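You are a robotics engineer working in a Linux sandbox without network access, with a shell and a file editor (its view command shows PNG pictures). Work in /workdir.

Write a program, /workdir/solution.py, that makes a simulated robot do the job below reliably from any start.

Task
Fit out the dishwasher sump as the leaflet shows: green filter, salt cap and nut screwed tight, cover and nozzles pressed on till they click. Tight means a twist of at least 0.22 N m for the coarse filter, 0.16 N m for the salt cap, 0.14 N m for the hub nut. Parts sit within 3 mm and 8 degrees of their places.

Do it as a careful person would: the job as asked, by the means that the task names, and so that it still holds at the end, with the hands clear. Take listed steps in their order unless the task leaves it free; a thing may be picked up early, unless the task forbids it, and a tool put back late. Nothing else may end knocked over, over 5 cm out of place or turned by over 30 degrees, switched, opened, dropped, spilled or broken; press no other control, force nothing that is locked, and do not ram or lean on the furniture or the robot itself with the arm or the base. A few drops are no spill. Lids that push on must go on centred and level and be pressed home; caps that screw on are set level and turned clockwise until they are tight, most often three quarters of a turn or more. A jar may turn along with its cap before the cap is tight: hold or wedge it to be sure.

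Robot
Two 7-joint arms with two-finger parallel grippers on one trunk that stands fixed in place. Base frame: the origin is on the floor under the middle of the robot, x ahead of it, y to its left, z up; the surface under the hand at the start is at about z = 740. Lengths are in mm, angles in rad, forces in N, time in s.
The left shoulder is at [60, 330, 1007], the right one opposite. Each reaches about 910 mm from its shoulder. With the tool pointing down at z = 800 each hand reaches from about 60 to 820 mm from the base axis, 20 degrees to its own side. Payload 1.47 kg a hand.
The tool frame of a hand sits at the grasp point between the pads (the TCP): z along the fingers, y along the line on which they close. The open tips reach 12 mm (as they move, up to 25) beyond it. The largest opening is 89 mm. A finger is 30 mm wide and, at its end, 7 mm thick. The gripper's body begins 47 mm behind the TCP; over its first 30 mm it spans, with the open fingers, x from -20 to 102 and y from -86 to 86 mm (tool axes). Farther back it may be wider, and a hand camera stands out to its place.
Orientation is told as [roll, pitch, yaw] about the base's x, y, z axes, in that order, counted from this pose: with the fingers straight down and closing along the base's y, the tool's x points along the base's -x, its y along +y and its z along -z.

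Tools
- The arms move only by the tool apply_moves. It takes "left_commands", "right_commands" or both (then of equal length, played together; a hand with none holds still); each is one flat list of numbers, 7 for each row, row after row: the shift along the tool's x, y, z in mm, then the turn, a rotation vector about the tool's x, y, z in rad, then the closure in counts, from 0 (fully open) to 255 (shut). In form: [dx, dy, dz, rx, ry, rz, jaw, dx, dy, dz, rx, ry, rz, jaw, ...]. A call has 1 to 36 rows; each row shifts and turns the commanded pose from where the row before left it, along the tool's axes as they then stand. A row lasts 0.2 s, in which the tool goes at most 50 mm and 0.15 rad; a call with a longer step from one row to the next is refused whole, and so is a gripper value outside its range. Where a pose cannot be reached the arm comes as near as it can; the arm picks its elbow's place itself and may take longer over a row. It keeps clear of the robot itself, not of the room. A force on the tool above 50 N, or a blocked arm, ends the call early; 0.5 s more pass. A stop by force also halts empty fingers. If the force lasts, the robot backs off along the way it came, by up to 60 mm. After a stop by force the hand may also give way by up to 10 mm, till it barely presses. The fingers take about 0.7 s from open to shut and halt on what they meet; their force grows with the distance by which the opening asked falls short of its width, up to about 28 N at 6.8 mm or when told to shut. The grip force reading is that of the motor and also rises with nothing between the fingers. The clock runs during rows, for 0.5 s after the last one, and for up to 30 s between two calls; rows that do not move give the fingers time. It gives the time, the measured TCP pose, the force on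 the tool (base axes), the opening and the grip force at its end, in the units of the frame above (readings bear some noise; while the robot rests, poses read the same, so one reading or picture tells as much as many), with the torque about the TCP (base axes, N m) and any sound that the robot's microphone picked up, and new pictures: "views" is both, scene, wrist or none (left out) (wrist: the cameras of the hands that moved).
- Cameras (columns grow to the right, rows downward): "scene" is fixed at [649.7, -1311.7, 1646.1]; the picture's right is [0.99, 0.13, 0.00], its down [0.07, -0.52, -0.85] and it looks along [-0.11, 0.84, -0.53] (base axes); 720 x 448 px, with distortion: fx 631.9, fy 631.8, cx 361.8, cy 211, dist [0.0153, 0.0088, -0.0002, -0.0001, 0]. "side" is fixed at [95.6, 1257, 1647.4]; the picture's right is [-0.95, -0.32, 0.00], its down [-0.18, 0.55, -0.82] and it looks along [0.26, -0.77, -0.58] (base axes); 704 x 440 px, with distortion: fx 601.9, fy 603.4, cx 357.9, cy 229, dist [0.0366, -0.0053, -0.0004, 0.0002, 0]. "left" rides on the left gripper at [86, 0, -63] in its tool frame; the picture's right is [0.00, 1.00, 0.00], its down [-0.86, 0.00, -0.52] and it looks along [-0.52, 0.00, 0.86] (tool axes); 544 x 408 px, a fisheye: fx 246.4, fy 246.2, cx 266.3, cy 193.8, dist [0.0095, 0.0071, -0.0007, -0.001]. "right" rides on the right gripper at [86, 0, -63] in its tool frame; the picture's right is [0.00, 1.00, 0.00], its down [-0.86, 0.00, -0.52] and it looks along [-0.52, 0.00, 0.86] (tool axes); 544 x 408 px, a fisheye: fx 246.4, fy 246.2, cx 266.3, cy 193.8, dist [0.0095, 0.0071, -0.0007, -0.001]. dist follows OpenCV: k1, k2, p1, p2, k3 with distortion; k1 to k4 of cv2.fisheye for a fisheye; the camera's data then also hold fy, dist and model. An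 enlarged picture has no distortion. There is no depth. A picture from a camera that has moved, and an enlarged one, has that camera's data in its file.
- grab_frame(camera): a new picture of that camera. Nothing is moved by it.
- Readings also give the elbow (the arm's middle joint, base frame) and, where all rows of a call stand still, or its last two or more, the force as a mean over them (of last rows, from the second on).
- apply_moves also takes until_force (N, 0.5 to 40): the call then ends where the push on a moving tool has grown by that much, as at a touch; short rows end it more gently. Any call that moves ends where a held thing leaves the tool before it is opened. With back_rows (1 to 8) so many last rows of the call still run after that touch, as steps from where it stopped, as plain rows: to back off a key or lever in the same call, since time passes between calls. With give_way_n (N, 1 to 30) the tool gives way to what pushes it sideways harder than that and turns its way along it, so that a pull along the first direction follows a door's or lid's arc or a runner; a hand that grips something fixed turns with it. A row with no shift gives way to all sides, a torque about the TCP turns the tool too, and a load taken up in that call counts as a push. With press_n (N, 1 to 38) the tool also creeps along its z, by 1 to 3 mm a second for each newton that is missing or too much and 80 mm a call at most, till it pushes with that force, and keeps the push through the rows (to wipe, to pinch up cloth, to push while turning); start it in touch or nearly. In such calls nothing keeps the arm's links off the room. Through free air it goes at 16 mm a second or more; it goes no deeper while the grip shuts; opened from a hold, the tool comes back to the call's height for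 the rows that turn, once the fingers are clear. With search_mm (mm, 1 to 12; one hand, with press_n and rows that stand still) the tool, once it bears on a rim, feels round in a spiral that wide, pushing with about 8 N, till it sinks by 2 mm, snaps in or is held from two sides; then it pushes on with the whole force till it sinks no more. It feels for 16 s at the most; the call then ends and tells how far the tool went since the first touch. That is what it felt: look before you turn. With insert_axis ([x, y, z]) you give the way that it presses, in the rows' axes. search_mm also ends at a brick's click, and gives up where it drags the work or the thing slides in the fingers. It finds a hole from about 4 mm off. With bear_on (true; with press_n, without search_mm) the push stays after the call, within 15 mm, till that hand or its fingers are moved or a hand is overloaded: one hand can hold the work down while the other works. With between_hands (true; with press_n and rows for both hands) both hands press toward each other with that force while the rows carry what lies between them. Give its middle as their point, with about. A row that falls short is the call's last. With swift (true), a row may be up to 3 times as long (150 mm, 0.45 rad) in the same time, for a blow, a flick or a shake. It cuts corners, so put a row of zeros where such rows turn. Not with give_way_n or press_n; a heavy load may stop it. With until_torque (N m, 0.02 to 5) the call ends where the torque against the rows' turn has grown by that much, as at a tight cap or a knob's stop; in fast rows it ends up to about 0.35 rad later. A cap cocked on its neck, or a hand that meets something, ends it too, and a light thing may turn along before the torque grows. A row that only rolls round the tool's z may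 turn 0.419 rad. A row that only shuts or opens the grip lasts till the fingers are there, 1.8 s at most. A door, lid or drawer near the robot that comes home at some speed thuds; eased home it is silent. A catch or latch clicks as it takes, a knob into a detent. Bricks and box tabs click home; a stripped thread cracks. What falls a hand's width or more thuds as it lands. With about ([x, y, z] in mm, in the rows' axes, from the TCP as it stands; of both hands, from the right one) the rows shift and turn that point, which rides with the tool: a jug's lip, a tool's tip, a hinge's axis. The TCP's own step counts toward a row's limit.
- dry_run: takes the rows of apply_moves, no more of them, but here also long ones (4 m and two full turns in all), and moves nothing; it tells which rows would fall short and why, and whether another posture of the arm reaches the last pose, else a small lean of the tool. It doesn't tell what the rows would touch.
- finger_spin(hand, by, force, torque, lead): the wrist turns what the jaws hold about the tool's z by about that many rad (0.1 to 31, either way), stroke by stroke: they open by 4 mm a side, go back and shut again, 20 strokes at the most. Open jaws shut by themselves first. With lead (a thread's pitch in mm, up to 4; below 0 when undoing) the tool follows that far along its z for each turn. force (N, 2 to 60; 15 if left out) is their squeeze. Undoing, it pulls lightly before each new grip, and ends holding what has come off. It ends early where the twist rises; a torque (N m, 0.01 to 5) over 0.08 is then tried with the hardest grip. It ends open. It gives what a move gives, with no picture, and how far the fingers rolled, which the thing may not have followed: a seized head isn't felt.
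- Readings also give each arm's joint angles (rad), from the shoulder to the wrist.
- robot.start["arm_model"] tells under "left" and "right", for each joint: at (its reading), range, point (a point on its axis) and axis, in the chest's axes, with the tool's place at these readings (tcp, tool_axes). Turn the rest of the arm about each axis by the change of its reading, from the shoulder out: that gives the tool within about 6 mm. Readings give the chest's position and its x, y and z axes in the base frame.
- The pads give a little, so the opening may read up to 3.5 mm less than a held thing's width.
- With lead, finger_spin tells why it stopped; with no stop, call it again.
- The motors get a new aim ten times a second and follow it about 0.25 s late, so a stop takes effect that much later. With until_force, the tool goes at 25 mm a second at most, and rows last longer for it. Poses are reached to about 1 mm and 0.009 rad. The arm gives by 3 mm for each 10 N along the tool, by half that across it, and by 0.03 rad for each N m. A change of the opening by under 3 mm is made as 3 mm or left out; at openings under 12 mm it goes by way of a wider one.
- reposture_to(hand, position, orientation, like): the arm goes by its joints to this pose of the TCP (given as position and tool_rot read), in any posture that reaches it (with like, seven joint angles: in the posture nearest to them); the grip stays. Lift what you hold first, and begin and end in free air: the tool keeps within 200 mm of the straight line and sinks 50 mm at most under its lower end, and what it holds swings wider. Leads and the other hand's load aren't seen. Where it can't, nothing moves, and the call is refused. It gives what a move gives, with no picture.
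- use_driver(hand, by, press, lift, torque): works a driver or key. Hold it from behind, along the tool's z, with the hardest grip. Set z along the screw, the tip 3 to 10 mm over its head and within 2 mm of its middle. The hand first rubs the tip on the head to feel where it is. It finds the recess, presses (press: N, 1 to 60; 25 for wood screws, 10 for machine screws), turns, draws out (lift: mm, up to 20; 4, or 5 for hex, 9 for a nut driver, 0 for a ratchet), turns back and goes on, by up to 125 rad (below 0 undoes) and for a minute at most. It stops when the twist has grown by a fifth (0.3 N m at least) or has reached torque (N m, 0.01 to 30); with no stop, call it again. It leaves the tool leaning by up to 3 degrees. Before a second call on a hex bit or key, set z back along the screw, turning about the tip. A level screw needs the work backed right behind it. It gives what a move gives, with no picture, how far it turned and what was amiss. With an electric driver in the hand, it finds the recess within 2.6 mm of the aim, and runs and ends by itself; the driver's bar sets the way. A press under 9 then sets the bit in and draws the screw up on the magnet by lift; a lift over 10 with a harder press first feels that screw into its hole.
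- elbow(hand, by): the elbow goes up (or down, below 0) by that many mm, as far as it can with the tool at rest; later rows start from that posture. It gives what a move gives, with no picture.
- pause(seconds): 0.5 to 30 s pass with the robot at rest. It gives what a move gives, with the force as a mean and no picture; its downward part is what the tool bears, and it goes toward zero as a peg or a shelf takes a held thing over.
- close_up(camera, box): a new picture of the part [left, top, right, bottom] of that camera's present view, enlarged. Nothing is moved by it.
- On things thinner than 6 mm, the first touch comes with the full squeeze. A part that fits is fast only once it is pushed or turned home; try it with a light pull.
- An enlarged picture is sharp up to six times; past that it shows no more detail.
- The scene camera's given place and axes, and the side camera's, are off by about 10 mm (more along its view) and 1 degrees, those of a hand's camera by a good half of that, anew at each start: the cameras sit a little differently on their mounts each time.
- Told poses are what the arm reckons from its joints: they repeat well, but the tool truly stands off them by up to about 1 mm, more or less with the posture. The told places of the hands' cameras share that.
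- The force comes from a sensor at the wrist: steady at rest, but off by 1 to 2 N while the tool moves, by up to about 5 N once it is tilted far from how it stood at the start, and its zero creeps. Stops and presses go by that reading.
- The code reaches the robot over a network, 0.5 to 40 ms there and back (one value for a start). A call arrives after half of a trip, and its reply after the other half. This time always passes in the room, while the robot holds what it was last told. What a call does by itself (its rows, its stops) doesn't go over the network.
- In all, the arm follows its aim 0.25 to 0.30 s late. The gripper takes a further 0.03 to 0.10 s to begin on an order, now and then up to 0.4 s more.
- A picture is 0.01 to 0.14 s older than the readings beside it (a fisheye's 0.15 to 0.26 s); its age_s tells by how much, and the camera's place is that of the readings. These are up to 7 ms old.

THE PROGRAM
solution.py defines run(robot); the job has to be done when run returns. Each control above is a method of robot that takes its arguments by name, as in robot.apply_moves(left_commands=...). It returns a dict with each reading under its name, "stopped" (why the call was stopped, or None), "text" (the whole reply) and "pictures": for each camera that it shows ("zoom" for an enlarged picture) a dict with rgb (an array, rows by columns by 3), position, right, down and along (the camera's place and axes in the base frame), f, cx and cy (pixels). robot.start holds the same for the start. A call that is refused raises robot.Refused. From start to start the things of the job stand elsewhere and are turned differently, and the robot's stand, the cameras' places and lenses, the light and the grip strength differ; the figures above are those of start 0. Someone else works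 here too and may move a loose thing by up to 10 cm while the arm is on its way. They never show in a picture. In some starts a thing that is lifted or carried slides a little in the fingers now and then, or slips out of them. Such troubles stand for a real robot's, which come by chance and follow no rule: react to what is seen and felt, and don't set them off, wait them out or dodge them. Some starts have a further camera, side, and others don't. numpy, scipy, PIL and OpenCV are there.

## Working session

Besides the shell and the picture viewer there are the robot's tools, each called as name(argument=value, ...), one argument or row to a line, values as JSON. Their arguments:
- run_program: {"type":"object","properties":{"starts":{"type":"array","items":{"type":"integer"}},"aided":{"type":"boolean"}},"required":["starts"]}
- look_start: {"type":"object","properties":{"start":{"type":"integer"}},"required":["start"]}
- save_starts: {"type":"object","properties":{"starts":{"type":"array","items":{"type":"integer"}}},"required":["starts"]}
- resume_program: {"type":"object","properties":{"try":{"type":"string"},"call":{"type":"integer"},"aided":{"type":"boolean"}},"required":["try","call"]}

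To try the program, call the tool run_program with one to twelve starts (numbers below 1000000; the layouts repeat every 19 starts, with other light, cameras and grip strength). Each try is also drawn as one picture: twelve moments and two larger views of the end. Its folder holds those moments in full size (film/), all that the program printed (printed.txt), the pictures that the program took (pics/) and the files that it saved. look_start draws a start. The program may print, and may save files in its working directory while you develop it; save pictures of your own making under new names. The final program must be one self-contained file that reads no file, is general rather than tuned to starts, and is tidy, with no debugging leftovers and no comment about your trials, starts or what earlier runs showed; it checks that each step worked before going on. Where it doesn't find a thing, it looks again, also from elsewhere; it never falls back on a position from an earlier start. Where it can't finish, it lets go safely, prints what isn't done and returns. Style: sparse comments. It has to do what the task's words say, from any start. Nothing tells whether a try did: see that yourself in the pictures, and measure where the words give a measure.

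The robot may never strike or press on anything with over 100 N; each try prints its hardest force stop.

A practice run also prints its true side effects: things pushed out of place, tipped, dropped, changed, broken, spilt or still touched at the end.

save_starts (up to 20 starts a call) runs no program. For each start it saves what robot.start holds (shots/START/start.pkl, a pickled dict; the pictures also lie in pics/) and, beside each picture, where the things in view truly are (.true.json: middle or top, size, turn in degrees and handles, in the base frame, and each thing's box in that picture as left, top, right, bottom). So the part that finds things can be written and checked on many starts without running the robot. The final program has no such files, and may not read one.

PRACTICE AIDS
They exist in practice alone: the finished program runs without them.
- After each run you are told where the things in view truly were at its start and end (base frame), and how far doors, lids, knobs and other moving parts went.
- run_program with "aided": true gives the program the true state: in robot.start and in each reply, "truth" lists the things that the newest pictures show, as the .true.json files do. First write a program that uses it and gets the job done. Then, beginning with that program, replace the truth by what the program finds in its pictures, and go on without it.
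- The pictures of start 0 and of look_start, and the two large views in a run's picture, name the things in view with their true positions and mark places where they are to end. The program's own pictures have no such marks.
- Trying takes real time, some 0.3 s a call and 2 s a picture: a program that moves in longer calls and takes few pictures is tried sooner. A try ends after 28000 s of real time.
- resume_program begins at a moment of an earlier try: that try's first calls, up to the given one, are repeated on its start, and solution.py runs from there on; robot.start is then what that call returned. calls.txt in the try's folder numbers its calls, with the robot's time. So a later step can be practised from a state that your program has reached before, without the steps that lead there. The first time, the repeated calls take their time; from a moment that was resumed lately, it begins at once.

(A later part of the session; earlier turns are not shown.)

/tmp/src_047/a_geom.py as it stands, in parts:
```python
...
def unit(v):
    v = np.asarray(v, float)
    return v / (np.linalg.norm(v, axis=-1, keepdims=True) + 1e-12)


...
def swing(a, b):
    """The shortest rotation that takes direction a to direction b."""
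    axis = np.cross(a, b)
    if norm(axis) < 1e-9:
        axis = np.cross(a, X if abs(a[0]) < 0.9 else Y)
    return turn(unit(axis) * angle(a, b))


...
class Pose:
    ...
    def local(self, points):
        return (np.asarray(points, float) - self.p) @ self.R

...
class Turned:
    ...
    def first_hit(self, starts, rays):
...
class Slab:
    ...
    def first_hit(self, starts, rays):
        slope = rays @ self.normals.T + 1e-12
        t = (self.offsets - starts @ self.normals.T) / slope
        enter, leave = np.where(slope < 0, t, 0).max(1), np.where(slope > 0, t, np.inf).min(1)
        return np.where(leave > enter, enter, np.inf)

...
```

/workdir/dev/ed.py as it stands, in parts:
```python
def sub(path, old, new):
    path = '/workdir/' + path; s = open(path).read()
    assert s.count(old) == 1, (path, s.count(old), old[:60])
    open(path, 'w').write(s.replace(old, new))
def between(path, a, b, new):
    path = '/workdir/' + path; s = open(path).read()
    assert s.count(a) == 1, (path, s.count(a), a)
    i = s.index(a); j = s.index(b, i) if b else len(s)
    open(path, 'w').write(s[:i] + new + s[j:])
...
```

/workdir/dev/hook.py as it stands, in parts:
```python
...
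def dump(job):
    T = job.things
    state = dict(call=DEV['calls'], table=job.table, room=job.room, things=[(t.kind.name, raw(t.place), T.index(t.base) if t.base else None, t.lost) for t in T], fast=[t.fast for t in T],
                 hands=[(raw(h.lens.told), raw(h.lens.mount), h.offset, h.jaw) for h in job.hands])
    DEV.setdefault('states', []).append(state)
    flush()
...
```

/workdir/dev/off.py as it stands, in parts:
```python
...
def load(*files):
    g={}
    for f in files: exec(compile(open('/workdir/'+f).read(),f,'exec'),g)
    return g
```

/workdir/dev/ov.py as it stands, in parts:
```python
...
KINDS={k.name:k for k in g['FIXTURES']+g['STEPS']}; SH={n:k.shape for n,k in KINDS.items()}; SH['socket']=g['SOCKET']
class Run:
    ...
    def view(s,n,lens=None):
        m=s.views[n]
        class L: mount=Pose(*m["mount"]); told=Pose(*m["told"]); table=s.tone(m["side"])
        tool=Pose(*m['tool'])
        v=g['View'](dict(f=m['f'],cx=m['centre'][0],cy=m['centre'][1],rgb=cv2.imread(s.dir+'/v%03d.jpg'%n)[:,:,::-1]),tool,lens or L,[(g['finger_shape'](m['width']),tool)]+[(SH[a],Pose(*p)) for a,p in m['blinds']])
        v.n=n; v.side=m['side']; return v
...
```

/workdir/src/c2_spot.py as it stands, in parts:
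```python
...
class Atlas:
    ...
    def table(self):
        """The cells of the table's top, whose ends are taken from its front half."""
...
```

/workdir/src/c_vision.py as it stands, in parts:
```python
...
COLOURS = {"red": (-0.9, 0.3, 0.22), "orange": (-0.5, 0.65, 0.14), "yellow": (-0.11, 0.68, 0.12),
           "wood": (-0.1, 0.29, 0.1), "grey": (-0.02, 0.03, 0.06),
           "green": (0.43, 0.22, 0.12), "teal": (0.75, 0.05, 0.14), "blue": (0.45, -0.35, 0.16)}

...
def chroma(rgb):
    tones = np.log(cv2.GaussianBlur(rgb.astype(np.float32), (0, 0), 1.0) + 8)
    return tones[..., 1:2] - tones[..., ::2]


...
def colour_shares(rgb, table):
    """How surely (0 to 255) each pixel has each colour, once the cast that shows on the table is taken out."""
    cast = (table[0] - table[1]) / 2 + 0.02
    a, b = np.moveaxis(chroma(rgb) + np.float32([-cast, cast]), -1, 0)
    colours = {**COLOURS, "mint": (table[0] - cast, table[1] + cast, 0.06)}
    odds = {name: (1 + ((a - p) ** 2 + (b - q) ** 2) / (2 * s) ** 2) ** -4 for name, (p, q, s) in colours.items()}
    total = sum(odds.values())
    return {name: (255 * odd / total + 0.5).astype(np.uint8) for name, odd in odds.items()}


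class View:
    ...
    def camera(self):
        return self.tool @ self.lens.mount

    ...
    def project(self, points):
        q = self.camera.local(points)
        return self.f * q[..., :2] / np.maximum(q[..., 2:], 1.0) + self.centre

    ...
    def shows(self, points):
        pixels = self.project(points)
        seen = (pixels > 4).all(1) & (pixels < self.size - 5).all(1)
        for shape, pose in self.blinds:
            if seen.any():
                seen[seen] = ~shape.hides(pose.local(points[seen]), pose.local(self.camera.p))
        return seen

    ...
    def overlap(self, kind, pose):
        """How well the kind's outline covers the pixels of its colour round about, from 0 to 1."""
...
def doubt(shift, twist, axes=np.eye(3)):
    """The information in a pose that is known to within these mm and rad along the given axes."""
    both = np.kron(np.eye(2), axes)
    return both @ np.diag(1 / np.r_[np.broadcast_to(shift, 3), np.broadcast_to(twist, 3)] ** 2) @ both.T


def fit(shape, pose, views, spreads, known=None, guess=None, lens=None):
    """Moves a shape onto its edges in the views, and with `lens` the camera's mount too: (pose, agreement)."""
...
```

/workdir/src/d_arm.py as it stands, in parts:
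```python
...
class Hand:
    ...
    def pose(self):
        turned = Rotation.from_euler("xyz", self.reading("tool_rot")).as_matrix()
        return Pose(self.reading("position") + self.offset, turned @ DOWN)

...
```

```bash
cd /workdir; cat dev/hook.py; ls runs | sed 's/_start/:/' | tr '\n' ' '; ls runs/*/dev.pkl | wc -l
```

```text
# ---- development logging (not part of the final program)
import pickle, sys, os, time, json, traceback
np.set_printoptions(precision=2, suppress=True, linewidth=220)
KINDS = {k.name: k for k in FIXTURES + STEPS}
SHAPE_NAME = {id(k.shape): k.name for k in FIXTURES + STEPS}; SHAPE_NAME[id(SOCKET)] = 'socket'
DEV = dict(calls=0, pics=0, views=[], fits=[], t0=time.process_time(), rd={})
def log(*a):
    with open('log.txt', 'a') as f: print('%4d %6.1f' % (DEV['calls'], DEV['rd'].get('time', 0)), *a, file=f)
def ps(p): return '%s tilt %.1f>%.0f yaw %.1f' % (p.p, np.degrees(angle(p.axis, Z)), np.degrees(bearing(p.axis)), np.degrees(p.yaw))
def raw(p): return p.p.copy(), p.R.copy()
class Proxy:
    def __init__(s, robot): s.r = robot; s.start = robot.start; s.Refused = robot.Refused
    def __getattr__(s, name):
        def f(**kw):
            DEV['calls'] += 1
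            try: r = getattr(s.r, name)(**kw)
            except s.r.Refused as e:
                log('   REFUSED', name, e, np.array(DEV['rd'].get(str(kw.get('hand')) + '_joint angles', 0)), np.array(kw.get('like', 0)), np.array(kw.get('position', 0))); raise
            if name == 'close_up': return r
            DEV['rd'] = r
            side = kw.get('hand') or ('left' if 'left_commands' in kw else 'right' if 'right_commands' in kw else None)
            extra = [l for l in r['text'].split('\n') if not l.startswith(('time', 'head pan', 'left_', 'right_', 'chest', 'left joints', 'right joints'))]
            if side:
                opt = {k: (round(v, 2) if isinstance(v, float) else v) for k, v in kw.items() if k in ('until_force', 'until_torque', 'press_n', 'search_mm')}
                log('      .', side[0], name[:5], len(kw.get(side + '_commands', [])) // 7, opt or '', np.array(r[side + '_position']), 'F', np.array(r[side + '_ft_force']),
                    'Tz', r[side + '_torque'][2], 'w', r[side + '_gripper_width'], ' / '.join(extra)[:200])
            elif extra: log('      .', name, ' / '.join(extra)[:200])
            return r
        return f
_look = Hand.look
def _look2(self, centre, radius, blinds=()):
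    v = _look(self, centre, radius, blinds); v.n = len(DEV['views'])
    cv2.imwrite('v%03d.jpg' % v.n, v.rgb[:, :, ::-1], [cv2.IMWRITE_JPEG_QUALITY, 97, cv2.IMWRITE_JPEG_SAMPLING_FACTOR, cv2.IMWRITE_JPEG_SAMPLING_FACTOR_444])
    DEV['views'].append(dict(side=self.side, f=v.f, centre=v.centre, tool=raw(v.tool), mount=raw(self.lens.mount), told=raw(self.lens.told), width=self.width, call=DEV['calls'],
                             by=[f.name for f in traceback.extract_stack()[-6:-1]], blinds=[(SHAPE_NAME[id(s)], raw(p)) for s, p in blinds]))
    return v
Hand.look = _look2
def note_fit(by, name, start, pose, score, views):
    DEV['fits'].append(dict(by=by, name=name, start=raw(start), pose=raw(pose), score=score, views=[v.n for v in views], call=DEV['calls']))
    c = KINDS[name].shape.centre if name in KINDS else 0 * Z
    log('    fit#%d' % (len(DEV['fits']) - 1), by, name, 'v', [v.n for v in views], 'score %.2f' % score, ps(pose), 'moved', pose(c) - start(c), np.degrees(turn_of(pose.R @ start.R.T)))
_fit = fit
def fit(shape, pose, views, *a, **k):
    r = _fit(shape, pose, views, *a, **k); by = sys._getframe(1).f_code.co_name
    if by in ('<genexpr>', '<listcomp>'): by = sys._getframe(2).f_code.co_name
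    if by not in ('scored',) and (by != 'sight_arm' or r[1] > 0.3): note_fit(by, SHAPE_NAME[id(shape)], pose, r[0], r[1], views)
    return r
_best_fit = best_fit
def best_fit(kind, poses, views, *a):
    r = _best_fit(kind, poses, views, *a); note_fit(sys._getframe(1).f_code.co_name, kind.name, poses[0], r[0], r[1], views); return r
def show(x):
    if isinstance(x, Thing): return x.kind.name
    if isinstance(x, Hand): return x.side
    if isinstance(x, Kind): return x.name
    if isinstance(x, Pose): return ps(x)
    if isinstance(x, Stance): return '<%s cost %.1f %s w %.0f+%.0f q %s>' % (x.hand and x.hand.side, x.cost, ps(Pose(x.tool.p, x.tool.R @ DOWN.T)), x.width, x.gape, x.joints)
    if isinstance(x, tuple): return ' '.join(show(y) for y in x)
    if isinstance(x, (bool, np.bool_, float)) or x is None: return str(x)
    return ''
def trace(name):
    f = getattr(Job, name)
    def g(self, *a, **k):
        log('>', name, show(a)); t = time.process_time()
        try: r = f(self, *a, **k)
        except Setback as e:
            log('  ! SETBACK in', name, e); raise
        if r is not None or time.process_time() - t > 3: log('<', name, show(r), 'cpu %.1f' % (time.process_time() - t))
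        return r
    setattr(Job, name, g)
for _n in 'survey find_fixture find_parts calibrate study search settings detour pick put_down insert plug inspect screw turn_arm dislodge bring_out withdraw regain press_home unload'.split(): trace(_n)
_sink = Hand.sink
def _sink2(self, seat, force, *a):
    c = self.clicks; _sink(self, seat, force, *a); log('    sink', force, 'N: at %+.1f' % (self.pose.p[2] - seat), 'felt', self.felt, 'CLICK' * (self.clicks > c))
Hand.sink = _sink2
def dump(job):
    T = job.things
    state = dict(call=DEV['calls'], table=job.table, room=job.room, things=[(t.kind.name, raw(t.place), T.index(t.base) if t.base else None, t.lost) for t in T], fast=[t.fast for t in T],
                 hands=[(raw(h.lens.told), raw(h.lens.mount), h.offset, h.jaw) for h in job.hands])
    DEV.setdefault('states', []).append(state)
    flush()
def flush():
    pickle.dump({k: DEV.get(k) for k in ('views', 'fits', 'states', 'start')}, open('dev.pkl', 'wb'))
_do = Job.do
def _do2(self, kind):
    dump(self); log('=====', kind.name, 'cpu %.0f' % (time.process_time() - DEV['t0']))
    if len(DEV['states']) > CONFIG.get('steps', 99): raise Setback('dev stop')
    _do(self, kind)
Job.do = _do2
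CONFIG = json.load(open('/workdir/dev/config.json'))
_run = run
def run(robot):
    robot = Proxy(robot)
    if 'resume' in CONFIG and robot.start.get('time', 0) > 1:
        old = pickle.load(open('/workdir/runs/%s/dev.pkl' % CONFIG['resume'][0], 'rb'))
        state = [s for s in old['states'] if s['call'] == CONFIG['resume'][1]][0]
        now = robot.start; robot.start = old['start']; DEV['calls'] = state['call']
        init = Job.__init__
        def init2(self, robot):
            init(self, robot); self.hands[0].readings.update(now); self.table = state['table']; self.room = state['room']; self.unknown = TABLE
            self.things = [Thing(KINDS[n], Pose(*p)) for n, p, _, _ in state['things']]
            for t, (_, _, b, lost) in zip(self.things, state['things']): t.base, t.lost = None if b is None else self.things[b], lost
            for t, f in zip(self.things, state['fast']): t.fast = f
            for h, (told, mount, offset, jaw) in zip(self.hands, state['hands']):
                h.lens.told, h.lens.mount, h.offset, h.jaw = Pose(*told), Pose(*mount), offset, jaw; h.aim = h.pose
            self.skip = sum(t.base is not None for t in self.things)
        Job.__init__ = init2; Job.get_bearings = lambda self: None
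        def do3(self, kind):
            self.skip -= 1
            if self.skip < 0: _do2(self, kind)
        Job.do = do3
    DEV['start'] = robot.start
    try: _run(robot)
    except Exception:
        log(traceback.format_exc()); print(traceback.format_exc()[-1500:])
    finally:
        flush(); log('END cpu %.0f' % (time.process_time() - DEV['t0']))
002:0 003:0 004:0 005:0 006:0 007:0 008:0 009:0 010:0 011:0 012:0 013:0 014:0 015:0 016:0 017:0 018:0 019:0 020:0 021:0 022:0 023:0 024:0 025:0 026:0 027:0 028:0 029:0 030:0 031:0 032:0 033:0 034:0 035:0 036:20 036:21 037:19 037:20 037:21 037:22 037:23 037:24 038:25 038:26 038:27 038:28 038:29 038:30 038:31 038:32 038:33 038:34 038:35 038:36 039:37 040:0 041:0 042:0 043:39 043:40 043:41 043:42 044:43 044:44 044:45 044:46 044:47 044:48 044:49 044:50 045:13 045:4 046:51 046:52 046:53 046:54 046:55 046:56 046:57 046:58 047:59 047:60 047:61 047:62 047:63 047:69 047:74 047:75 048:64 048:70 048:78 048:79 048:80 048:81 048:82 048:93 36
```

```bash
cd /workdir; cat > /tmp/a2.py <<'E'
from st import *
import os
rows=[]
for d in sorted(glob.glob('/workdir/runs/*/dev.pkl')):
    name=os.path.basename(os.path.dirname(d))
    try: r=Run(name)
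    except Exception as e: print(name,e); continue
    if len(r.views)<30 or not r.fits: continue
    groups={}
    for k,f in enumerate(r.fits):
        if f['by']=='study':
            key=tuple(f['views'])
            if key not in groups or f['score']>groups[key][1]['score']: groups[key]=(k,f)
    try:
      for k,f in groups.values():
        kind=KINDS[f['name']]; pose=Pose(*f['pose']); vs=[r.view(n) for n in f['views']]
        a=fit(kind.shape,pose,vs,(0.3,),doubt(10,0.5))[1]
        for v in vs:
            centre,eye=pose(kind.shape.centre),v.camera.p
            span=np.linspace(-1,1,22)*(kind.shape.radius+4)
            P=centre+np.array(list(itertools.product(span,span,[0])))@swing(Z,centre-eye).T
            P=P[v.shows(P)]
            if len(P)<30: continue
            ins=np.isfinite(kind.shape.first_hit(pose.local(eye),unit(P-eye)@pose.R))
            u=tuple(np.rint(v.project(P)).astype(int).T[::-1])
            rows.append(dict(run=name,k=k,name=kind.name,score=f['score'],agree=a,ov=v.overlap(kind,pose),side=v.side,table=v.lens.table,ins=ins,ch=chroma(v.rgb)[u],rgb=v.rgb[u],n=v.n,p=pose.p))
    except Exception as e: print(name,repr(e))
pickle.dump(rows,open('/tmp/rows.pkl','wb')); print(len(rows))
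E
time ./py /tmp/a2.py
```

```text
1582
real	1m6.076s
user	1m2.080s
sys	0m1.978s
```

```bash
cd /workdir; cat > /tmp/a3.py <<'E'
import pickle,numpy as np,collections
np.set_printoptions(precision=3,suppress=True,linewidth=200)
rows=pickle.load(open('/tmp/rows.pkl','rb'))
by=collections.defaultdict(list)
for r in rows: by[r['name']].append(r)
T=np.array(sorted({tuple(r['table']) for r in rows})); print('tables',len(T),T.mean(0),T.std(0),'sum',np.percentile(T.sum(1)/2,[0,10,50,90,100]),'diff',np.percentile((T[:,0]-T[:,1])/2,[0,10,50,90,100]))
for n,rs in by.items():
    good=[r for r in rs if r['agree']>0.42 and r['ins'].sum()>20]
    C=np.array([np.median(r['ch'][r['ins']],0) for r in good]); t=np.array([r['table'] for r in good]); cast=(t[:,0]-t[:,1])/2+0.02
    C2=C+np.c_[-cast,cast]
    A=np.c_[np.ones(len(t)),(t[:,0]-t[:,1])/2,t.sum(1)/2-0.19]; w=np.linalg.lstsq(A,C,rcond=None)[0]
    print('%-14s n%3d/%3d mean'%(n,len(good),len(rs)),C2.mean(0),'sd',C2.std(0),'lo',C2.min(0),'hi',C2.max(0),'| res',(C-A@w).std(0),w.T.ravel())
    print('      agree',np.percentile([r['agree'] for r in good],[0,5,50]),'ov',np.percentile([r['ov'] for r in good],[0,5,25,50]),'score',np.percentile([r['score'] for r in good],[0,5,25,50]))
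E
./py /tmp/a3.py
```

```text
tables 66 [0.133 0.152] [0.04 0.04] sum [0.081 0.115 0.145 0.164 0.183] diff [-0.081 -0.056 -0.013  0.034  0.086]
check valve    n 94/ 96 mean [-0.977  0.323] sd [0.053 0.039] lo [-1.1    0.204] hi [-0.845  0.425] | res [0.051 0.034] [-0.929  0.905  0.716  0.341 -0.942  0.907]
      agree [0.555 0.598 0.804] ov [0.897 0.93  0.953 0.961] score [1.001 1.057 1.235 1.283]
impeller       n 68/ 70 mean [-0.037  0.111] sd [0.024 0.027] lo [-0.113  0.036] hi [0.016 0.163] | res [0.02  0.024] [ 0.013  0.875  0.714  0.119 -0.985  0.645]
      agree [0.511 0.597 0.746] ov [0.269 0.342 0.452 0.561] score [0.744 0.844 0.978 1.009]
pump cover     n 68/ 74 mean [-0.011  0.036] sd [0.02  0.024] lo [-0.061 -0.043] hi [0.037 0.079] | res [0.014 0.018] [ 0.042  0.985  0.803  0.05  -1.113  0.863]
      agree [0.669 0.678 0.739] ov [0.56  0.576 0.721 0.771] score [1.019 1.043 1.075 1.124]
salt cap       n 66/ 66 mean [ 0.527 -0.413] sd [0.108 0.06 ] lo [ 0.207 -0.53 ] hi [ 0.714 -0.103] | res [0.104 0.059] [ 0.602  1.426  1.256 -0.433 -0.622 -0.046]
      agree [0.482 0.67  0.807] ov [0.745 0.9   0.928 0.934] score [0.9   1.145 1.22  1.283]
sieve plate    n 68/ 70 mean [-0.043  0.079] sd [0.021 0.026] lo [-0.083  0.027] hi [0.015 0.127] | res [0.015 0.022] [ 0.01   0.944  0.793  0.091 -0.936  0.736]
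      agree [0.55  0.587 0.655] ov [0.416 0.445 0.55  0.631] score [0.825 0.85  0.913 0.962]
fine filter    n 96/156 mean [-0.042  0.136] sd [0.04  0.027] lo [-0.108  0.065] hi [0.066 0.201] | res [0.032 0.023] [ 0.032  0.744  1.145  0.153 -1.024  0.798]
      agree [0.422 0.502 0.597] ov [0.207 0.246 0.307 0.371] score [0.533 0.653 0.771 0.808]
coarse filter  n 74/ 78 mean [0.556 0.298] sd [0.055 0.03 ] lo [0.38  0.232] hi [0.656 0.349] | res [0.052 0.024] [ 0.612  1.101  0.843  0.316 -0.949  0.881]
      agree [0.599 0.606 0.668] ov [0.512 0.567 0.65  0.687] score [0.836 0.933 0.988 1.002]
bearing ring   n 66/ 66 mean [-0.225  0.828] sd [0.047 0.111] lo [-0.299  0.549] hi [-0.122  1.092] | res [0.045 0.105] [-0.233  0.763 -0.483  0.902 -0.893  1.729]
      agree [0.506 0.652 0.717] ov [0.326 0.408 0.523 0.609] score [0.776 0.878 0.951 1.033]
spray arm      n 64/136 mean [-0.014  0.036] sd [0.015 0.017] lo [-0.051 -0.021] hi [0.017 0.072] | res [0.011 0.015] [ 0.032  0.952  0.506  0.028 -1.158  0.264]
      agree [0.422 0.435 0.51 ] ov [0.293 0.428 0.524 0.634] score [0.664 0.701 0.782 0.805]
hub nut        n110/114 mean [-0.039  0.112] sd [0.019 0.039] lo [-0.089  0.02 ] hi [0.022 0.179] | res [0.018 0.026] [-0.014  0.759  0.141  0.14  -0.763  1.291]
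      agree [0.587 0.601 0.766] ov [0.093 0.103 0.358 0.561] score [0.444 0.49  0.797 1.071]
teal nozzle    n440/472 mean [0.819 0.072] sd [0.093 0.024] lo [ 0.593 -0.002] hi [1.109 0.118] | res [0.092 0.022] [ 0.853  1.323  0.214  0.074 -1.025  0.454]
      agree [0.429 0.599 0.755] ov [0.553 0.646 0.756 0.823] score [0.751 1.028 1.122 1.162]
orange nozzle  n182/184 mean [-0.608  0.784] sd [0.048 0.074] lo [-0.694  0.573] hi [-0.407  1.01 ] | res [0.047 0.074] [-0.595  0.818 -0.1    0.771 -0.888  0.117]
      agree [0.469 0.594 0.779] ov [0.57  0.669 0.755 0.786] score [0.839 1.002 1.13  1.166]
```

```bash
cd /workdir; cat > /tmp/a4.py <<'E'
from st import *
import os
np.set_printoptions(precision=3,suppress=True,linewidth=200)
out=collections.defaultdict(list)
for d in sorted(glob.glob('/workdir/runs/*/dev.pkl')):
    name=os.path.basename(os.path.dirname(d))
    try: r=Run(name); s=r.states[0]
    except Exception as e: continue
    if len(r.views)<30 or not r.fits: continue
    th={n:Pose(*p) for n,p,_,_ in s['things']}
    for n in range(18):
        v=r.view(n); ch=chroma(v.rgb)
        for nm,P in (('board with rails',[(x,y,8) for x in range(-150,151,15) for y in range(-120,121,15)]),('board with collars',[(x,y,8) for x in range(-150,151,15) for y in range(-120,121,15)]),('sump',[(x,y,60) for x in range(-110,111,10) for y in range(-80,81,10)]),('leaflet',[(x,y,1) for x in range(5,95,10) for y in range(-190,191,15)])):
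            P=th[nm](np.array(P,float)); P=P[v.shows(P)]
            if len(P)>100:
                u=tuple(np.rint(v.project(P)).astype(int).T[::-1])
                out[nm].append(np.r_[np.median(ch[u],0),v.lens.table,np.median(v.rgb[u])])
for nm,A in out.items():
    A=np.array(A); cast=(A[:,2]-A[:,3])/2+0.02
    for lab,C in (('old',A[:,:2]+np.c_[-cast,cast]),('full',A[:,:2]-A[:,2:4]+[0.125,0.165])):
        print(nm,lab,len(A),C.mean(0),C.std(0),np.percentile(C,[0,5,95,100],axis=0).T.ravel())
rows=pickle.load(open('/tmp/rows.pkl','rb'))
for nm in KINDS:
    good=[r for r in rows if r['name']==nm and r['agree']>0.42 and r['ins'].sum()>20]
    if good:
        C=np.array([np.median(r['ch'][r['ins']],0)-r['table']+[0.125,0.165] for r in good]); print(nm,C.mean(0),C.std(0),np.percentile(C,[0,5,95,100],axis=0).T.ravel())
E
time ./py /tmp/a4.py; cat /tmp/reg.py
```

```text
board with collars old 155 [-0.089  0.236] [0.043 0.05 ] [-0.18  -0.151 -0.017  0.019  0.091  0.129  0.288  0.31 ]
board with collars full 155 [-0.081  0.243] [0.054 0.037] [-0.158 -0.153  0.013  0.051  0.123  0.174  0.284  0.297]
sump old 121 [-0.024  0.044] [0.018 0.016] [-0.062 -0.054  0.001  0.014  0.008  0.019  0.074  0.078]
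sump full 121 [-0.024  0.044] [0.013 0.011] [-0.044 -0.042  0.004  0.024  0.018  0.03   0.066  0.091]
leaflet old 62 [-0.048  0.115] [0.019 0.019] [-0.087 -0.079 -0.018 -0.002  0.081  0.084  0.143  0.158]
leaflet full 62 [-0.047  0.117] [0.02  0.017] [-0.083 -0.071 -0.001  0.013  0.071  0.083  0.139  0.157]
board with rails old 155 [-0.054  0.215] [0.045 0.052] [-0.182 -0.137  0.008  0.06   0.055  0.125  0.287  0.313]
board with rails full 155 [-0.056  0.213] [0.045 0.05 ] [-0.154 -0.127  0.012  0.081  0.058  0.113  0.276  0.296]
check valve [-0.98   0.319] [0.052 0.034] [-1.098 -1.053 -0.89  -0.836  0.235  0.26   0.372  0.42 ]
impeller [-0.039  0.109] [0.021 0.025] [-0.084 -0.064 -0.001  0.02   0.048  0.066  0.147  0.182]
pump cover [-0.015  0.032] [0.015 0.018] [-0.041 -0.038  0.009  0.033 -0.028  0.01   0.061  0.072]
salt cap [ 0.523 -0.417] [0.105 0.063] [ 0.202  0.322  0.657  0.7   -0.503 -0.485 -0.31  -0.097]
sieve plate [-0.046  0.076] [0.016 0.023] [-0.075 -0.067 -0.017 -0.002  0.027  0.038  0.11   0.128]
fine filter [-0.041  0.138] [0.034 0.023] [-0.088 -0.082  0.018  0.059  0.082  0.093  0.169  0.183]
coarse filter [0.553 0.295] [0.053 0.024] [0.385 0.457 0.617 0.643 0.237 0.252 0.33  0.351]
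bearing ring [-0.216  0.837] [0.055 0.106] [-0.289 -0.279 -0.092 -0.072  0.581  0.685  0.996  1.078]
spray arm [-0.008  0.042] [0.014 0.02 ] [-0.027 -0.024  0.019  0.041 -0.009  0.009  0.081  0.092]
hub nut [-0.047  0.104] [0.027 0.028] [-0.082 -0.082  0.004  0.053  0.019  0.052  0.141  0.173]
teal nozzle [0.823 0.076] [0.094 0.025] [0.588 0.673 0.99  1.116 0.006 0.033 0.119 0.148]
orange nozzle [-0.602  0.79 ] [0.052 0.076] [-0.684 -0.672 -0.515 -0.417  0.563  0.659  0.911  1.   ]
from st import *
import os,sys
for d in sys.argv[1:]:
    try: r,J=job(d,0)
    except Exception as e: print(d,'skip'); continue
    L=layout(int(d[-2:])%19)
    views=[r.view(i) for i in range(18)]
    for v in views: v.lens.mount=v.lens.told
    atlas=Atlas(views); J.things=[]; J.table=atlas.table()
    ys=atlas.ys[J.table.any(0)][[0,-1]]; xs=atlas.xs[J.table.any(1)][[0,-1]]
    for kind in FIXTURES[:2]: J.things.append(Thing(kind,J.find_fixture(atlas,kind)))
    for v in views: v.lens.mount=J.hands[v.side=='right'].lens.mount
    atlas=Atlas(views)
    for kind in FIXTURES[2:]: J.things.append(Thing(kind,J.find_fixture(atlas,kind)))
    J.find_parts(atlas)
    off=(L.the(SUMP).centre-J.the(SUMP).centre); bad=[]
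    for t in L.things:
        e=min(norm((u.centre+off-t.centre)[:2]) for u in J.things if u.kind is t.kind)
        if e>(40 if t.kind is LEAFLET else 16): bad.append('%s %.0f'%(t.kind.name,e))
    print(d,'tone',np.round([r.tone('left'),r.tone('right')],2).tolist(),'width',np.ptp(ys),xs,'off',off,bad,flush=True)
real	0m14.291s
user	0m13.202s
sys	0m0.811s
```

```bash
cd /workdir; cp -r src /tmp/src_048; cat > /tmp/e1.py <<'E'
from ed import *
sub(C,'''           "wood": (-0.1, 0.29, 0.1), "grey": (-0.02, 0.03, 0.06),
''','''           "wood": (-0.1, 0.29, 0.1), "grey": (-0.03, 0.07, 0.065), "mint": (0.125, 0.165, 0.06),
''')
between(C,'    cast = (table[0] - table[1])','    total = sum(odds','''    a, b = np.moveaxis(chroma(rgb) - np.float32(table) + np.float32(COLOURS["mint"][:2]), -1, 0)
    odds = {name: (1 + ((a - p) ** 2 + (b - q) ** 2) / (2 * s) ** 2) ** -4 for name, (p, q, s) in COLOURS.items()}
''')
E
cat dev/ed.py; ./py /tmp/e1.py; sed -n 1,35p src/c_vision.py
cat > /tmp/a5.py <<'E'
from st import *
np.set_printoptions(precision=2,suppress=True,linewidth=200)
rows=pickle.load(open('/tmp/rows.pkl','rb'))
def ov(r):
    a,b=(r['ch']-r['table']+COLOURS['mint'][:2]).T
    odds={name:(1+((a-p)**2+(b-q)**2)/(2*s)**2)**-4 for name,(p,q,s) in COLOURS.items()}
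    sh=odds[KINDS[r['name']].colour]/sum(odds.values())
    return (sh*r['ins']).sum()/(np.maximum(sh,r['ins']).sum()+1)
for nm in KINDS:
    good=[r for r in rows if r['name']==nm and r['agree']>0.3 and r['ins'].sum()>20]
    if good: print('%-14s'%nm,len(good),'old',np.percentile([r['ov'] for r in good],[0,5,25,50]),'new',np.percentile([ov(r) for r in good],[0,5,25,50]),'agree',np.percentile([r['agree'] for r in good],[0,5,25,50]),'score',np.percentile([r['score'] for r in good],[0,5,25,50]))
for r in rows:
    if r['score']<0.66 and r['run']>'044' and r['n']==min(x['n'] for x in rows if x['run']==r['run'] and x['k']==r['k']): print(r['run'],r['k'],r['name'],'%.2f ag %.2f ov %.2f new %.2f'%(r['score'],r['agree'],r['ov'],ov(r)),r['p'].round())
E
./py /tmp/a5.py
```

```text
def sub(path, old, new):
    path = '/workdir/' + path; s = open(path).read()
    assert s.count(old) == 1, (path, s.count(old), old[:60])
    open(path, 'w').write(s.replace(old, new))
def between(path, a, b, new):
    path = '/workdir/' + path; s = open(path).read()
    assert s.count(a) == 1, (path, s.count(a), a)
    i = s.index(a); j = s.index(b, i) if b else len(s)
    open(path, 'w').write(s[:i] + new + s[j:])
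A, B, C, C2, D, E, F, G, H = 'src/a_geom.py src/b_parts.py src/c_vision.py src/c2_spot.py src/d_arm.py src/e_plan.py src/f_robot.py src/g_job.py dev/hook.py'.split()


# ---------------------------------------------------------------- fitting shapes to pictures

# ln(green / red), ln(green / blue) and their spread
COLOURS = {"red": (-0.9, 0.3, 0.22), "orange": (-0.5, 0.65, 0.14), "yellow": (-0.11, 0.68, 0.12),
           "wood": (-0.1, 0.29, 0.1), "grey": (-0.03, 0.07, 0.065), "mint": (0.125, 0.165, 0.06),
           "green": (0.43, 0.22, 0.12), "teal": (0.75, 0.05, 0.14), "blue": (0.45, -0.35, 0.16)}

# search widths of a fine fit in mm; the agreement of a thing that is seen; the scores of a likely and of a sure find
FINE, SEEN, LIKELY, SURE = (1.5, 1, 0.7, 0.5, 0.4, 0.3, 0.3), 0.28, 0.56, 0.9


def chroma(rgb):
    tones = np.log(cv2.GaussianBlur(rgb.astype(np.float32), (0, 0), 1.0) + 8)
    return tones[..., 1:2] - tones[..., ::2]


def table_tone(views):
    """The table's colour in these pictures: that of the greenest wide area."""
    tones = np.concatenate([chroma(view.rgb)[::6, ::6].reshape(-1, 2) for view in views])
    low, high = np.percentile(tones[:, 0], [70, 90])
    return np.median(tones[(tones[:, 0] >= low) & (tones[:, 0] <= high)], 0).tolist()


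def colour_shares(rgb, table):
    """How surely (0 to 255) each pixel has each colour, once the cast that shows on the table is taken out."""
    a, b = np.moveaxis(chroma(rgb) - np.float32(table) + np.float32(COLOURS["mint"][:2]), -1, 0)
    odds = {name: (1 + ((a - p) ** 2 + (b - q) ** 2) / (2 * s) ** 2) ** -4 for name, (p, q, s) in COLOURS.items()}
    total = sum(odds.values())
    return {name: (255 * odd / total + 0.5).astype(np.uint8) for name, odd in odds.items()}


class View:
    """An enlarged hand-camera picture; `blinds` are the (shape, pose) of things that may stand in its way."""
check valve    94 old [0.9  0.93 0.95 0.96] new [0.9  0.93 0.95 0.96] agree [0.55 0.6  0.75 0.8 ] score [1.   1.06 1.24 1.28]
impeller       68 old [0.27 0.34 0.45 0.56] new [0.33 0.52 0.64 0.75] agree [0.51 0.6  0.71 0.75] score [0.74 0.84 0.98 1.01]
pump cover     70 old [0.56 0.58 0.72 0.77] new [0.54 0.63 0.74 0.81] agree [0.34 0.67 0.72 0.74] score [0.71 1.03 1.07 1.12]
salt cap       66 old [0.74 0.9  0.93 0.93] new [0.73 0.9  0.93 0.94] agree [0.48 0.67 0.77 0.81] score [0.9  1.15 1.22 1.28]
sieve plate    70 old [0.42 0.45 0.55 0.63] new [0.41 0.48 0.61 0.66] agree [0.35 0.56 0.62 0.65] score [0.66 0.83 0.91 0.96]
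fine filter    116 old [0.21 0.23 0.3  0.36] new [0.28 0.32 0.39 0.43] agree [0.31 0.36 0.54 0.57] score [0.44 0.49 0.71 0.79]
coarse filter  74 old [0.51 0.57 0.65 0.69] new [0.49 0.56 0.66 0.7 ] agree [0.6  0.61 0.64 0.67] score [0.84 0.93 0.99 1.  ]
bearing ring   66 old [0.33 0.41 0.52 0.61] new [0.35 0.45 0.55 0.62] agree [0.51 0.65 0.68 0.72] score [0.78 0.88 0.95 1.03]
spray arm      66 old [0.29 0.43 0.53 0.65] new [0.26 0.4  0.5  0.61] agree [0.41 0.42 0.48 0.51] score [0.66 0.7  0.78 0.8 ]
hub nut        110 old [0.09 0.1  0.36 0.56] new [0.43 0.54 0.62 0.75] agree [0.59 0.6  0.7  0.77] score [0.44 0.49 0.8  1.07]
teal nozzle    450 old [0.53 0.64 0.75 0.82] new [0.53 0.65 0.75 0.82] agree [0.34 0.55 0.71 0.75] score [0.66 0.96 1.12 1.16]
orange nozzle  184 old [0.1  0.65 0.75 0.79] new [0.08 0.66 0.75 0.79] agree [0.38 0.52 0.74 0.78] score [0.48 0.89 1.13 1.17]
044_start45 210 teal nozzle 0.50 ag 0.25 ov 0.54 new 0.54 [ 559. -331.  745.]
044_start48 75 fine filter 0.16 ag 0.12 ov 0.11 new 0.18 [326. 430. 769.]
044_start49 132 teal nozzle 0.00 ag 0.02 ov 0.00 new 0.00 [ 568. -258.  742.]
046_start52 82 fine filter 0.65 ag 0.51 ov 0.25 new 0.40 [481. 532. 746.]
046_start52 112 teal nozzle 0.49 ag 0.29 ov 0.43 new 0.43 [357. -94. 740.]
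046_start52 147 teal nozzle 0.36 ag 0.19 ov 0.37 new 0.37 [366. -93. 741.]
046_start53 96 coarse filter 0.10 ag 0.07 ov 0.11 new 0.10 [489. 392. 772.]
047_start60 30 teal nozzle 0.00 ag 0.04 ov 0.00 new 0.00 [315.  25. 736.]
047_start60 128 teal nozzle 0.00 ag 0.04 ov 0.00 new 0.00 [314.  26. 737.]
047_start60 130 spray arm 0.23 ag 0.11 ov 0.25 new 0.32 [ 406. -368.  746.]
047_start60 135 spray arm 0.22 ag 0.10 ov 0.27 new 0.30 [ 414. -370.  751.]
047_start60 143 spray arm 0.25 ag 0.13 ov 0.24 new 0.26 [ 406. -366.  753.]
047_start60 145 spray arm 0.16 ag 0.11 ov 0.12 new 0.12 [565. 104. 805.]
047_start60 147 spray arm 0.15 ag 0.08 ov 0.15 new 0.15 [425. 101. 802.]
047_start60 153 spray arm 0.25 ag 0.14 ov 0.26 new 0.29 [ 413. -373.  748.]
047_start60 161 spray arm 0.23 ag 0.12 ov 0.27 new 0.30 [ 409. -377.  744.]
047_start60 163 spray arm 0.13 ag 0.11 ov 0.15 new 0.15 [566. 101. 808.]
047_start60 165 spray arm 0.11 ag 0.08 ov 0.15 new 0.14 [425. 104. 806.]
047_start60 170 spray arm 0.28 ag 0.17 ov 0.24 new 0.26 [ 415. -371.  749.]
047_start60 178 spray arm 0.26 ag 0.15 ov 0.27 new 0.29 [ 413. -372.  755.]
047_start60 180 spray arm 0.11 ag 0.08 ov 0.16 new 0.16 [427.  73. 802.]
047_start60 182 spray arm 0.10 ag 0.08 ov 0.10 new 0.09 [566. 113. 803.]
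047_start60 187 spray arm 0.28 ag 0.17 ov 0.33 new 0.46 [ 415. -371.  748.]
047_start60 196 spray arm 0.23 ag 0.12 ov 0.24 new 0.29 [ 414. -372.  747.]
047_start60 197 spray arm 0.10 ag 0.07 ov 0.13 new 0.12 [424. 106. 807.]
047_start60 199 spray arm 0.09 ag 0.06 ov 0.11 new 0.10 [558. 113. 805.]
047_start60 204 spray arm 0.24 ag 0.14 ov 0.25 new 0.30 [ 416. -374.  746.]
047_start60 212 spray arm 0.21 ag 0.12 ov 0.30 new 0.40 [ 406. -365.  749.]
047_start60 214 spray arm 0.19 ag 0.11 ov 0.20 new 0.20 [427.  84. 808.]
047_start60 216 spray arm 0.11 ag 0.08 ov 0.12 new 0.11 [561. 102. 797.]
047_start60 222 spray arm 0.23 ag 0.13 ov 0.32 new 0.38 [ 401. -370.  749.]
047_start60 230 spray arm 0.20 ag 0.10 ov 0.23 new 0.25 [ 404. -365.  750.]
047_start60 232 spray arm 0.09 ag 0.10 ov 0.09 new 0.09 [565. 102. 806.]
047_start60 234 spray arm 0.15 ag 0.07 ov 0.13 new 0.11 [428. 101. 809.]
047_start60 240 spray arm 0.16 ag 0.13 ov 0.17 new 0.16 [ 313. -286.  754.]
047_start60 248 spray arm 0.05 ag 0.08 ov 0.09 new 0.10 [888.  48. 748.]
047_start60 250 spray arm 0.27 ag 0.16 ov 0.28 new 0.34 [ 416. -377.  746.]
047_start60 252 spray arm 0.03 ag 0.05 ov 0.06 new 0.06 [862. 331. 744.]
047_start60 259 spray arm 0.11 ag 0.09 ov 0.08 new 0.08 [420.  -6. 805.]
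047_start60 267 spray arm 0.03 ag 0.06 ov 0.03 new 0.05 [811. 307. 745.]
047_start60 269 spray arm 0.23 ag 0.12 ov 0.26 new 0.31 [ 415. -371.  753.]
047_start60 271 spray arm 0.11 ag 0.09 ov 0.15 new 0.15 [421. 101. 806.]
047_start61 143 teal nozzle 0.00 ag 0.08 ov 0.00 new 0.00 [ 642. -274.  765.]
047_start61 148 teal nozzle 0.00 ag 0.11 ov 0.00 new 0.00 [ 560. -559.  762.]
047_start61 162 teal nozzle 0.66 ag 0.34 ov 0.68 new 0.68 [ 580. -461.  746.]
047_start63 143 teal nozzle 0.00 ag 0.01 ov 0.00 new 0.00 [393. 271. 757.]
047_start74 60 pump cover 0.01 ag 0.08 ov 0.02 new 0.03 [586. 151. 775.]
047_start75 38 impeller 0.35 ag 0.15 ov 0.49 new 0.50 [405. 163. 757.]
047_start75 58 pump cover 0.01 ag 0.09 ov 0.00 new 0.01 [772. 196. 762.]
048_start64 26 hub nut 0.48 ag 0.61 ov 0.13 new 0.58 [744. 118. 740.]
048_start64 115 hub nut 0.53 ag 0.68 ov 0.12 new 0.57 [744. 118. 740.]
048_start64 120 spray arm 0.07 ag 0.06 ov 0.06 new 0.07 [ 671. -346.  748.]
048_start64 136 hub nut 0.53 ag 0.67 ov 0.12 new 0.56 [744. 118. 739.]
048_start64 142 hub nut 0.50 ag 0.65 ov 0.11 new 0.55 [744. 118. 740.]
048_start64 160 hub nut 0.44 ag 0.61 ov 0.10 new 0.55 [744. 118. 739.]
048_start64 163 hub nut 0.43 ag 0.19 ov 0.48 new 0.48 [669. -58. 803.]
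048_start64 166 hub nut 0.27 ag 0.35 ov 0.02 new 0.07 [664. 164. 782.]
048_start64 175 hub nut 0.48 ag 0.66 ov 0.11 new 0.55 [744. 118. 740.]
048_start64 195 hub nut 0.63 ag 0.60 ov 0.10 new 0.56 [744. 118. 740.]
048_start64 238 hub nut 0.51 ag 0.74 ov 0.10 new 0.55 [744. 118. 740.]
048_start70 85 fine filter 0.01 ag 0.10 ov 0.01 new 0.01 [575. 536. 764.]
048_start78 121 spray arm 0.03 ag 0.07 ov 0.07 new 0.08 [ 586. -440.  743.]
048_start79 104 coarse filter 0.00 ag 0.04 ov 0.01 new 0.00 [442. 332. 772.]
048_start81 218 orange nozzle 0.48 ag 0.38 ov 0.10 new 0.08 [ 339. -347.  747.]
```

```bash
cd /workdir; grep -v '      \.' runs/048_start64/log.txt | grep -v 'fit#.*spot' | awk 'NR>1' | grep -n -A40 'fit#193' | cut -c1-170 | head -70
```

```text
318: 945 1298.8     fit#193 study hub nut v [182, 183] score 0.63 [743.7  118.03 739.7 ] tilt 0.3>124 yaw -179.8 moved [-0.42 -0.27  3.19] [-1.41  3.04  0.  ]
319- 945 1298.8     fit#194 study hub nut v [182, 183] score 0.63 [743.7  118.03 739.7 ] tilt 0.3>124 yaw -179.8 moved [-0.42 -0.27  3.19] [-1.41  3.04  0.  ]
320- 945 1298.8     fit#195 study hub nut v [182, 183] score 0.63 [743.69 118.04 739.7 ] tilt 0.2>120 yaw -179.9 moved [-0.42 -0.28  3.19] [-1.35  3.09 -0.09]
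321- 945 1298.8     fit#196 settle hub nut v [182, 183] score 0.60 [743.68 118.08 739.71] tilt 0.0>134 yaw -175.2 moved [-0.01  0.02 -0.29] [-0.04 -0.03  4.65]
322- 945 1298.8 < study True cpu 1.7
323- 945 1298.8 < search None cpu 16.3
324- 945 1298.8 > settings  hub nut
325- 945 1298.8 < settings  cpu 1.9
326- 945 1298.8 > dislodge hub nut 
327- 945 1298.8 > detour hub nut 
328- 945 1298.8 > turn_arm 0.3207868907122071 0.2
329- 945 1298.8 > regain 
330- 952 1315.1     fit#197 regain sump v [184, 185] score 0.43 [595.15  49.91 739.87] tilt 0.0>165 yaw 91.0 moved [-0.11  0.15  0.1 ] [-0.01 -0.03  0.03]
331- 952 1315.1     fit#198 sight_arm spray arm v [184, 185] score 0.52 [546.65  48.48 844.68] tilt 0.1>-174 yaw 91.0 moved [-0.52 -0.56 -0.18] [ 0.01 -0.09  0.08]
332- 959 1327.2 > regain 
333- 966 1339.3     fit#199 regain sump v [186, 187] score 0.43 [595.21  50.08 740.04] tilt 0.0>-70 yaw 91.0 moved [0.07 0.15 0.17] [ 0.01  0.   -0.  ]
334- 966 1339.3     fit#200 sight_arm spray arm v [186, 187] score 0.48 [547.36  48.67 844.86] tilt 1.0>19 yaw 109.7 moved [ 0.27 -0.49 -0.18] [-0.32  0.92  0.24]
335- 966 1339.3 < turn_arm None cpu 4.1
336- 966 1339.3 > detour hub nut 
337- 966 1339.3   ! SETBACK in dislodge no way was found to take the hub nut
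338- 966 1339.3 > withdraw 
339- 966 1339.3 > regain 
340- 972 1350.3     fit#201 regain sump v [188, 189] score 0.44 [595.13  50.12 739.99] tilt 0.0>-93 yaw 91.0 moved [-0.08  0.   -0.05] [ 0.03 -0.   -0.  ]
341- 972 1350.3     fit#202 sight_arm spray arm v [188, 189] score 0.48 [547.42  48.69 844.73] tilt 1.1>23 yaw 109.6 moved [ 0.42 -0.49 -0.27] [-0.43  1.   -0.07]
342- 972 1350.3 > study left hub nut
343- 981 1362.9     fit#203 study hub nut v [190, 191] score 0.79 [744.05 117.98 739.3 ] tilt 1.0>137 yaw 162.8 moved [ 0.27 -0.01 -0.41] [ -0.51  -0.85 -21.96]
344- 981 1362.9     fit#204 study hub nut v [190, 191] score 0.79 [744.05 117.96 739.3 ] tilt 1.0>135 yaw -175.2 moved [ 0.27 -0.02 -0.41] [-0.69 -0.7   0.01]
345- 981 1362.9     fit#205 study hub nut v [190, 191] score 0.79 [744.04 117.96 739.3 ] tilt 1.0>136 yaw 163.1 moved [ 0.27 -0.02 -0.41] [ -0.53  -0.83 -21.71]
346- 981 1362.9     fit#206 settle hub nut v [190, 191] score 0.72 [743.97 118.05 739.28] tilt 0.4>145 yaw 161.4 moved [-0.02  0.02 -0.72] [-0.23 -0.33 -1.72]
347- 981 1362.9 < study True cpu 1.8
348- 981 1362.9 > settings  hub nut
349- 981 1362.9 < settings  cpu 2.2
350- 981 1362.9 > dislodge hub nut 
351- 981 1362.9 > detour hub nut 
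352- 981 1362.9 > turn_arm 0.31828497047492466 0.2
353- 981 1362.9 > regain 
354- 988 1377.3     fit#207 regain sump v [192, 193] score 0.43 [595.11  49.87 739.85] tilt 0.0>-176 yaw 91.0 moved [-0.04 -0.25 -0.15] [ 0.   -0.01 -0.07]
355- 988 1377.3     fit#208 sight_arm spray arm v [192, 193] score 0.47 [547.19  48.47 844.6 ] tilt 0.9>21 yaw 109.6 moved [ 0.2  -0.54 -0.25] [-0.33  0.87  0.11]
356- 988 1377.3 > detour hub nut 
357- 988 1377.3   ! SETBACK in dislodge no way was found to take the hub nut
358- 988 1377.3 > withdraw 
```

```bash
cd /workdir; time (./py /tmp/reg.py 044_start43 044_start44 044_start45 044_start46 044_start47 044_start48 044_start49 044_start50 046_start51 046_start52 046_start53 046_start54 046_start57 046_start58 > /tmp/reg1.txt 2>&1 & ./py /tmp/reg.py 047_start59 047_start60 047_start61 047_start62 047_start63 047_start69 047_start74 047_start75 048_start64 048_start70 048_start78 048_start79 048_start80 048_start81 048_start82 048_start93 > /tmp/reg2.txt 2>&1; wait); cat /tmp/reg1.txt /tmp/reg2.txt | cut -c1-190
```

```text
Still running in the background as job /tmp/bash_jobs.1000/95f28c7d1403 (pid 8384).
```

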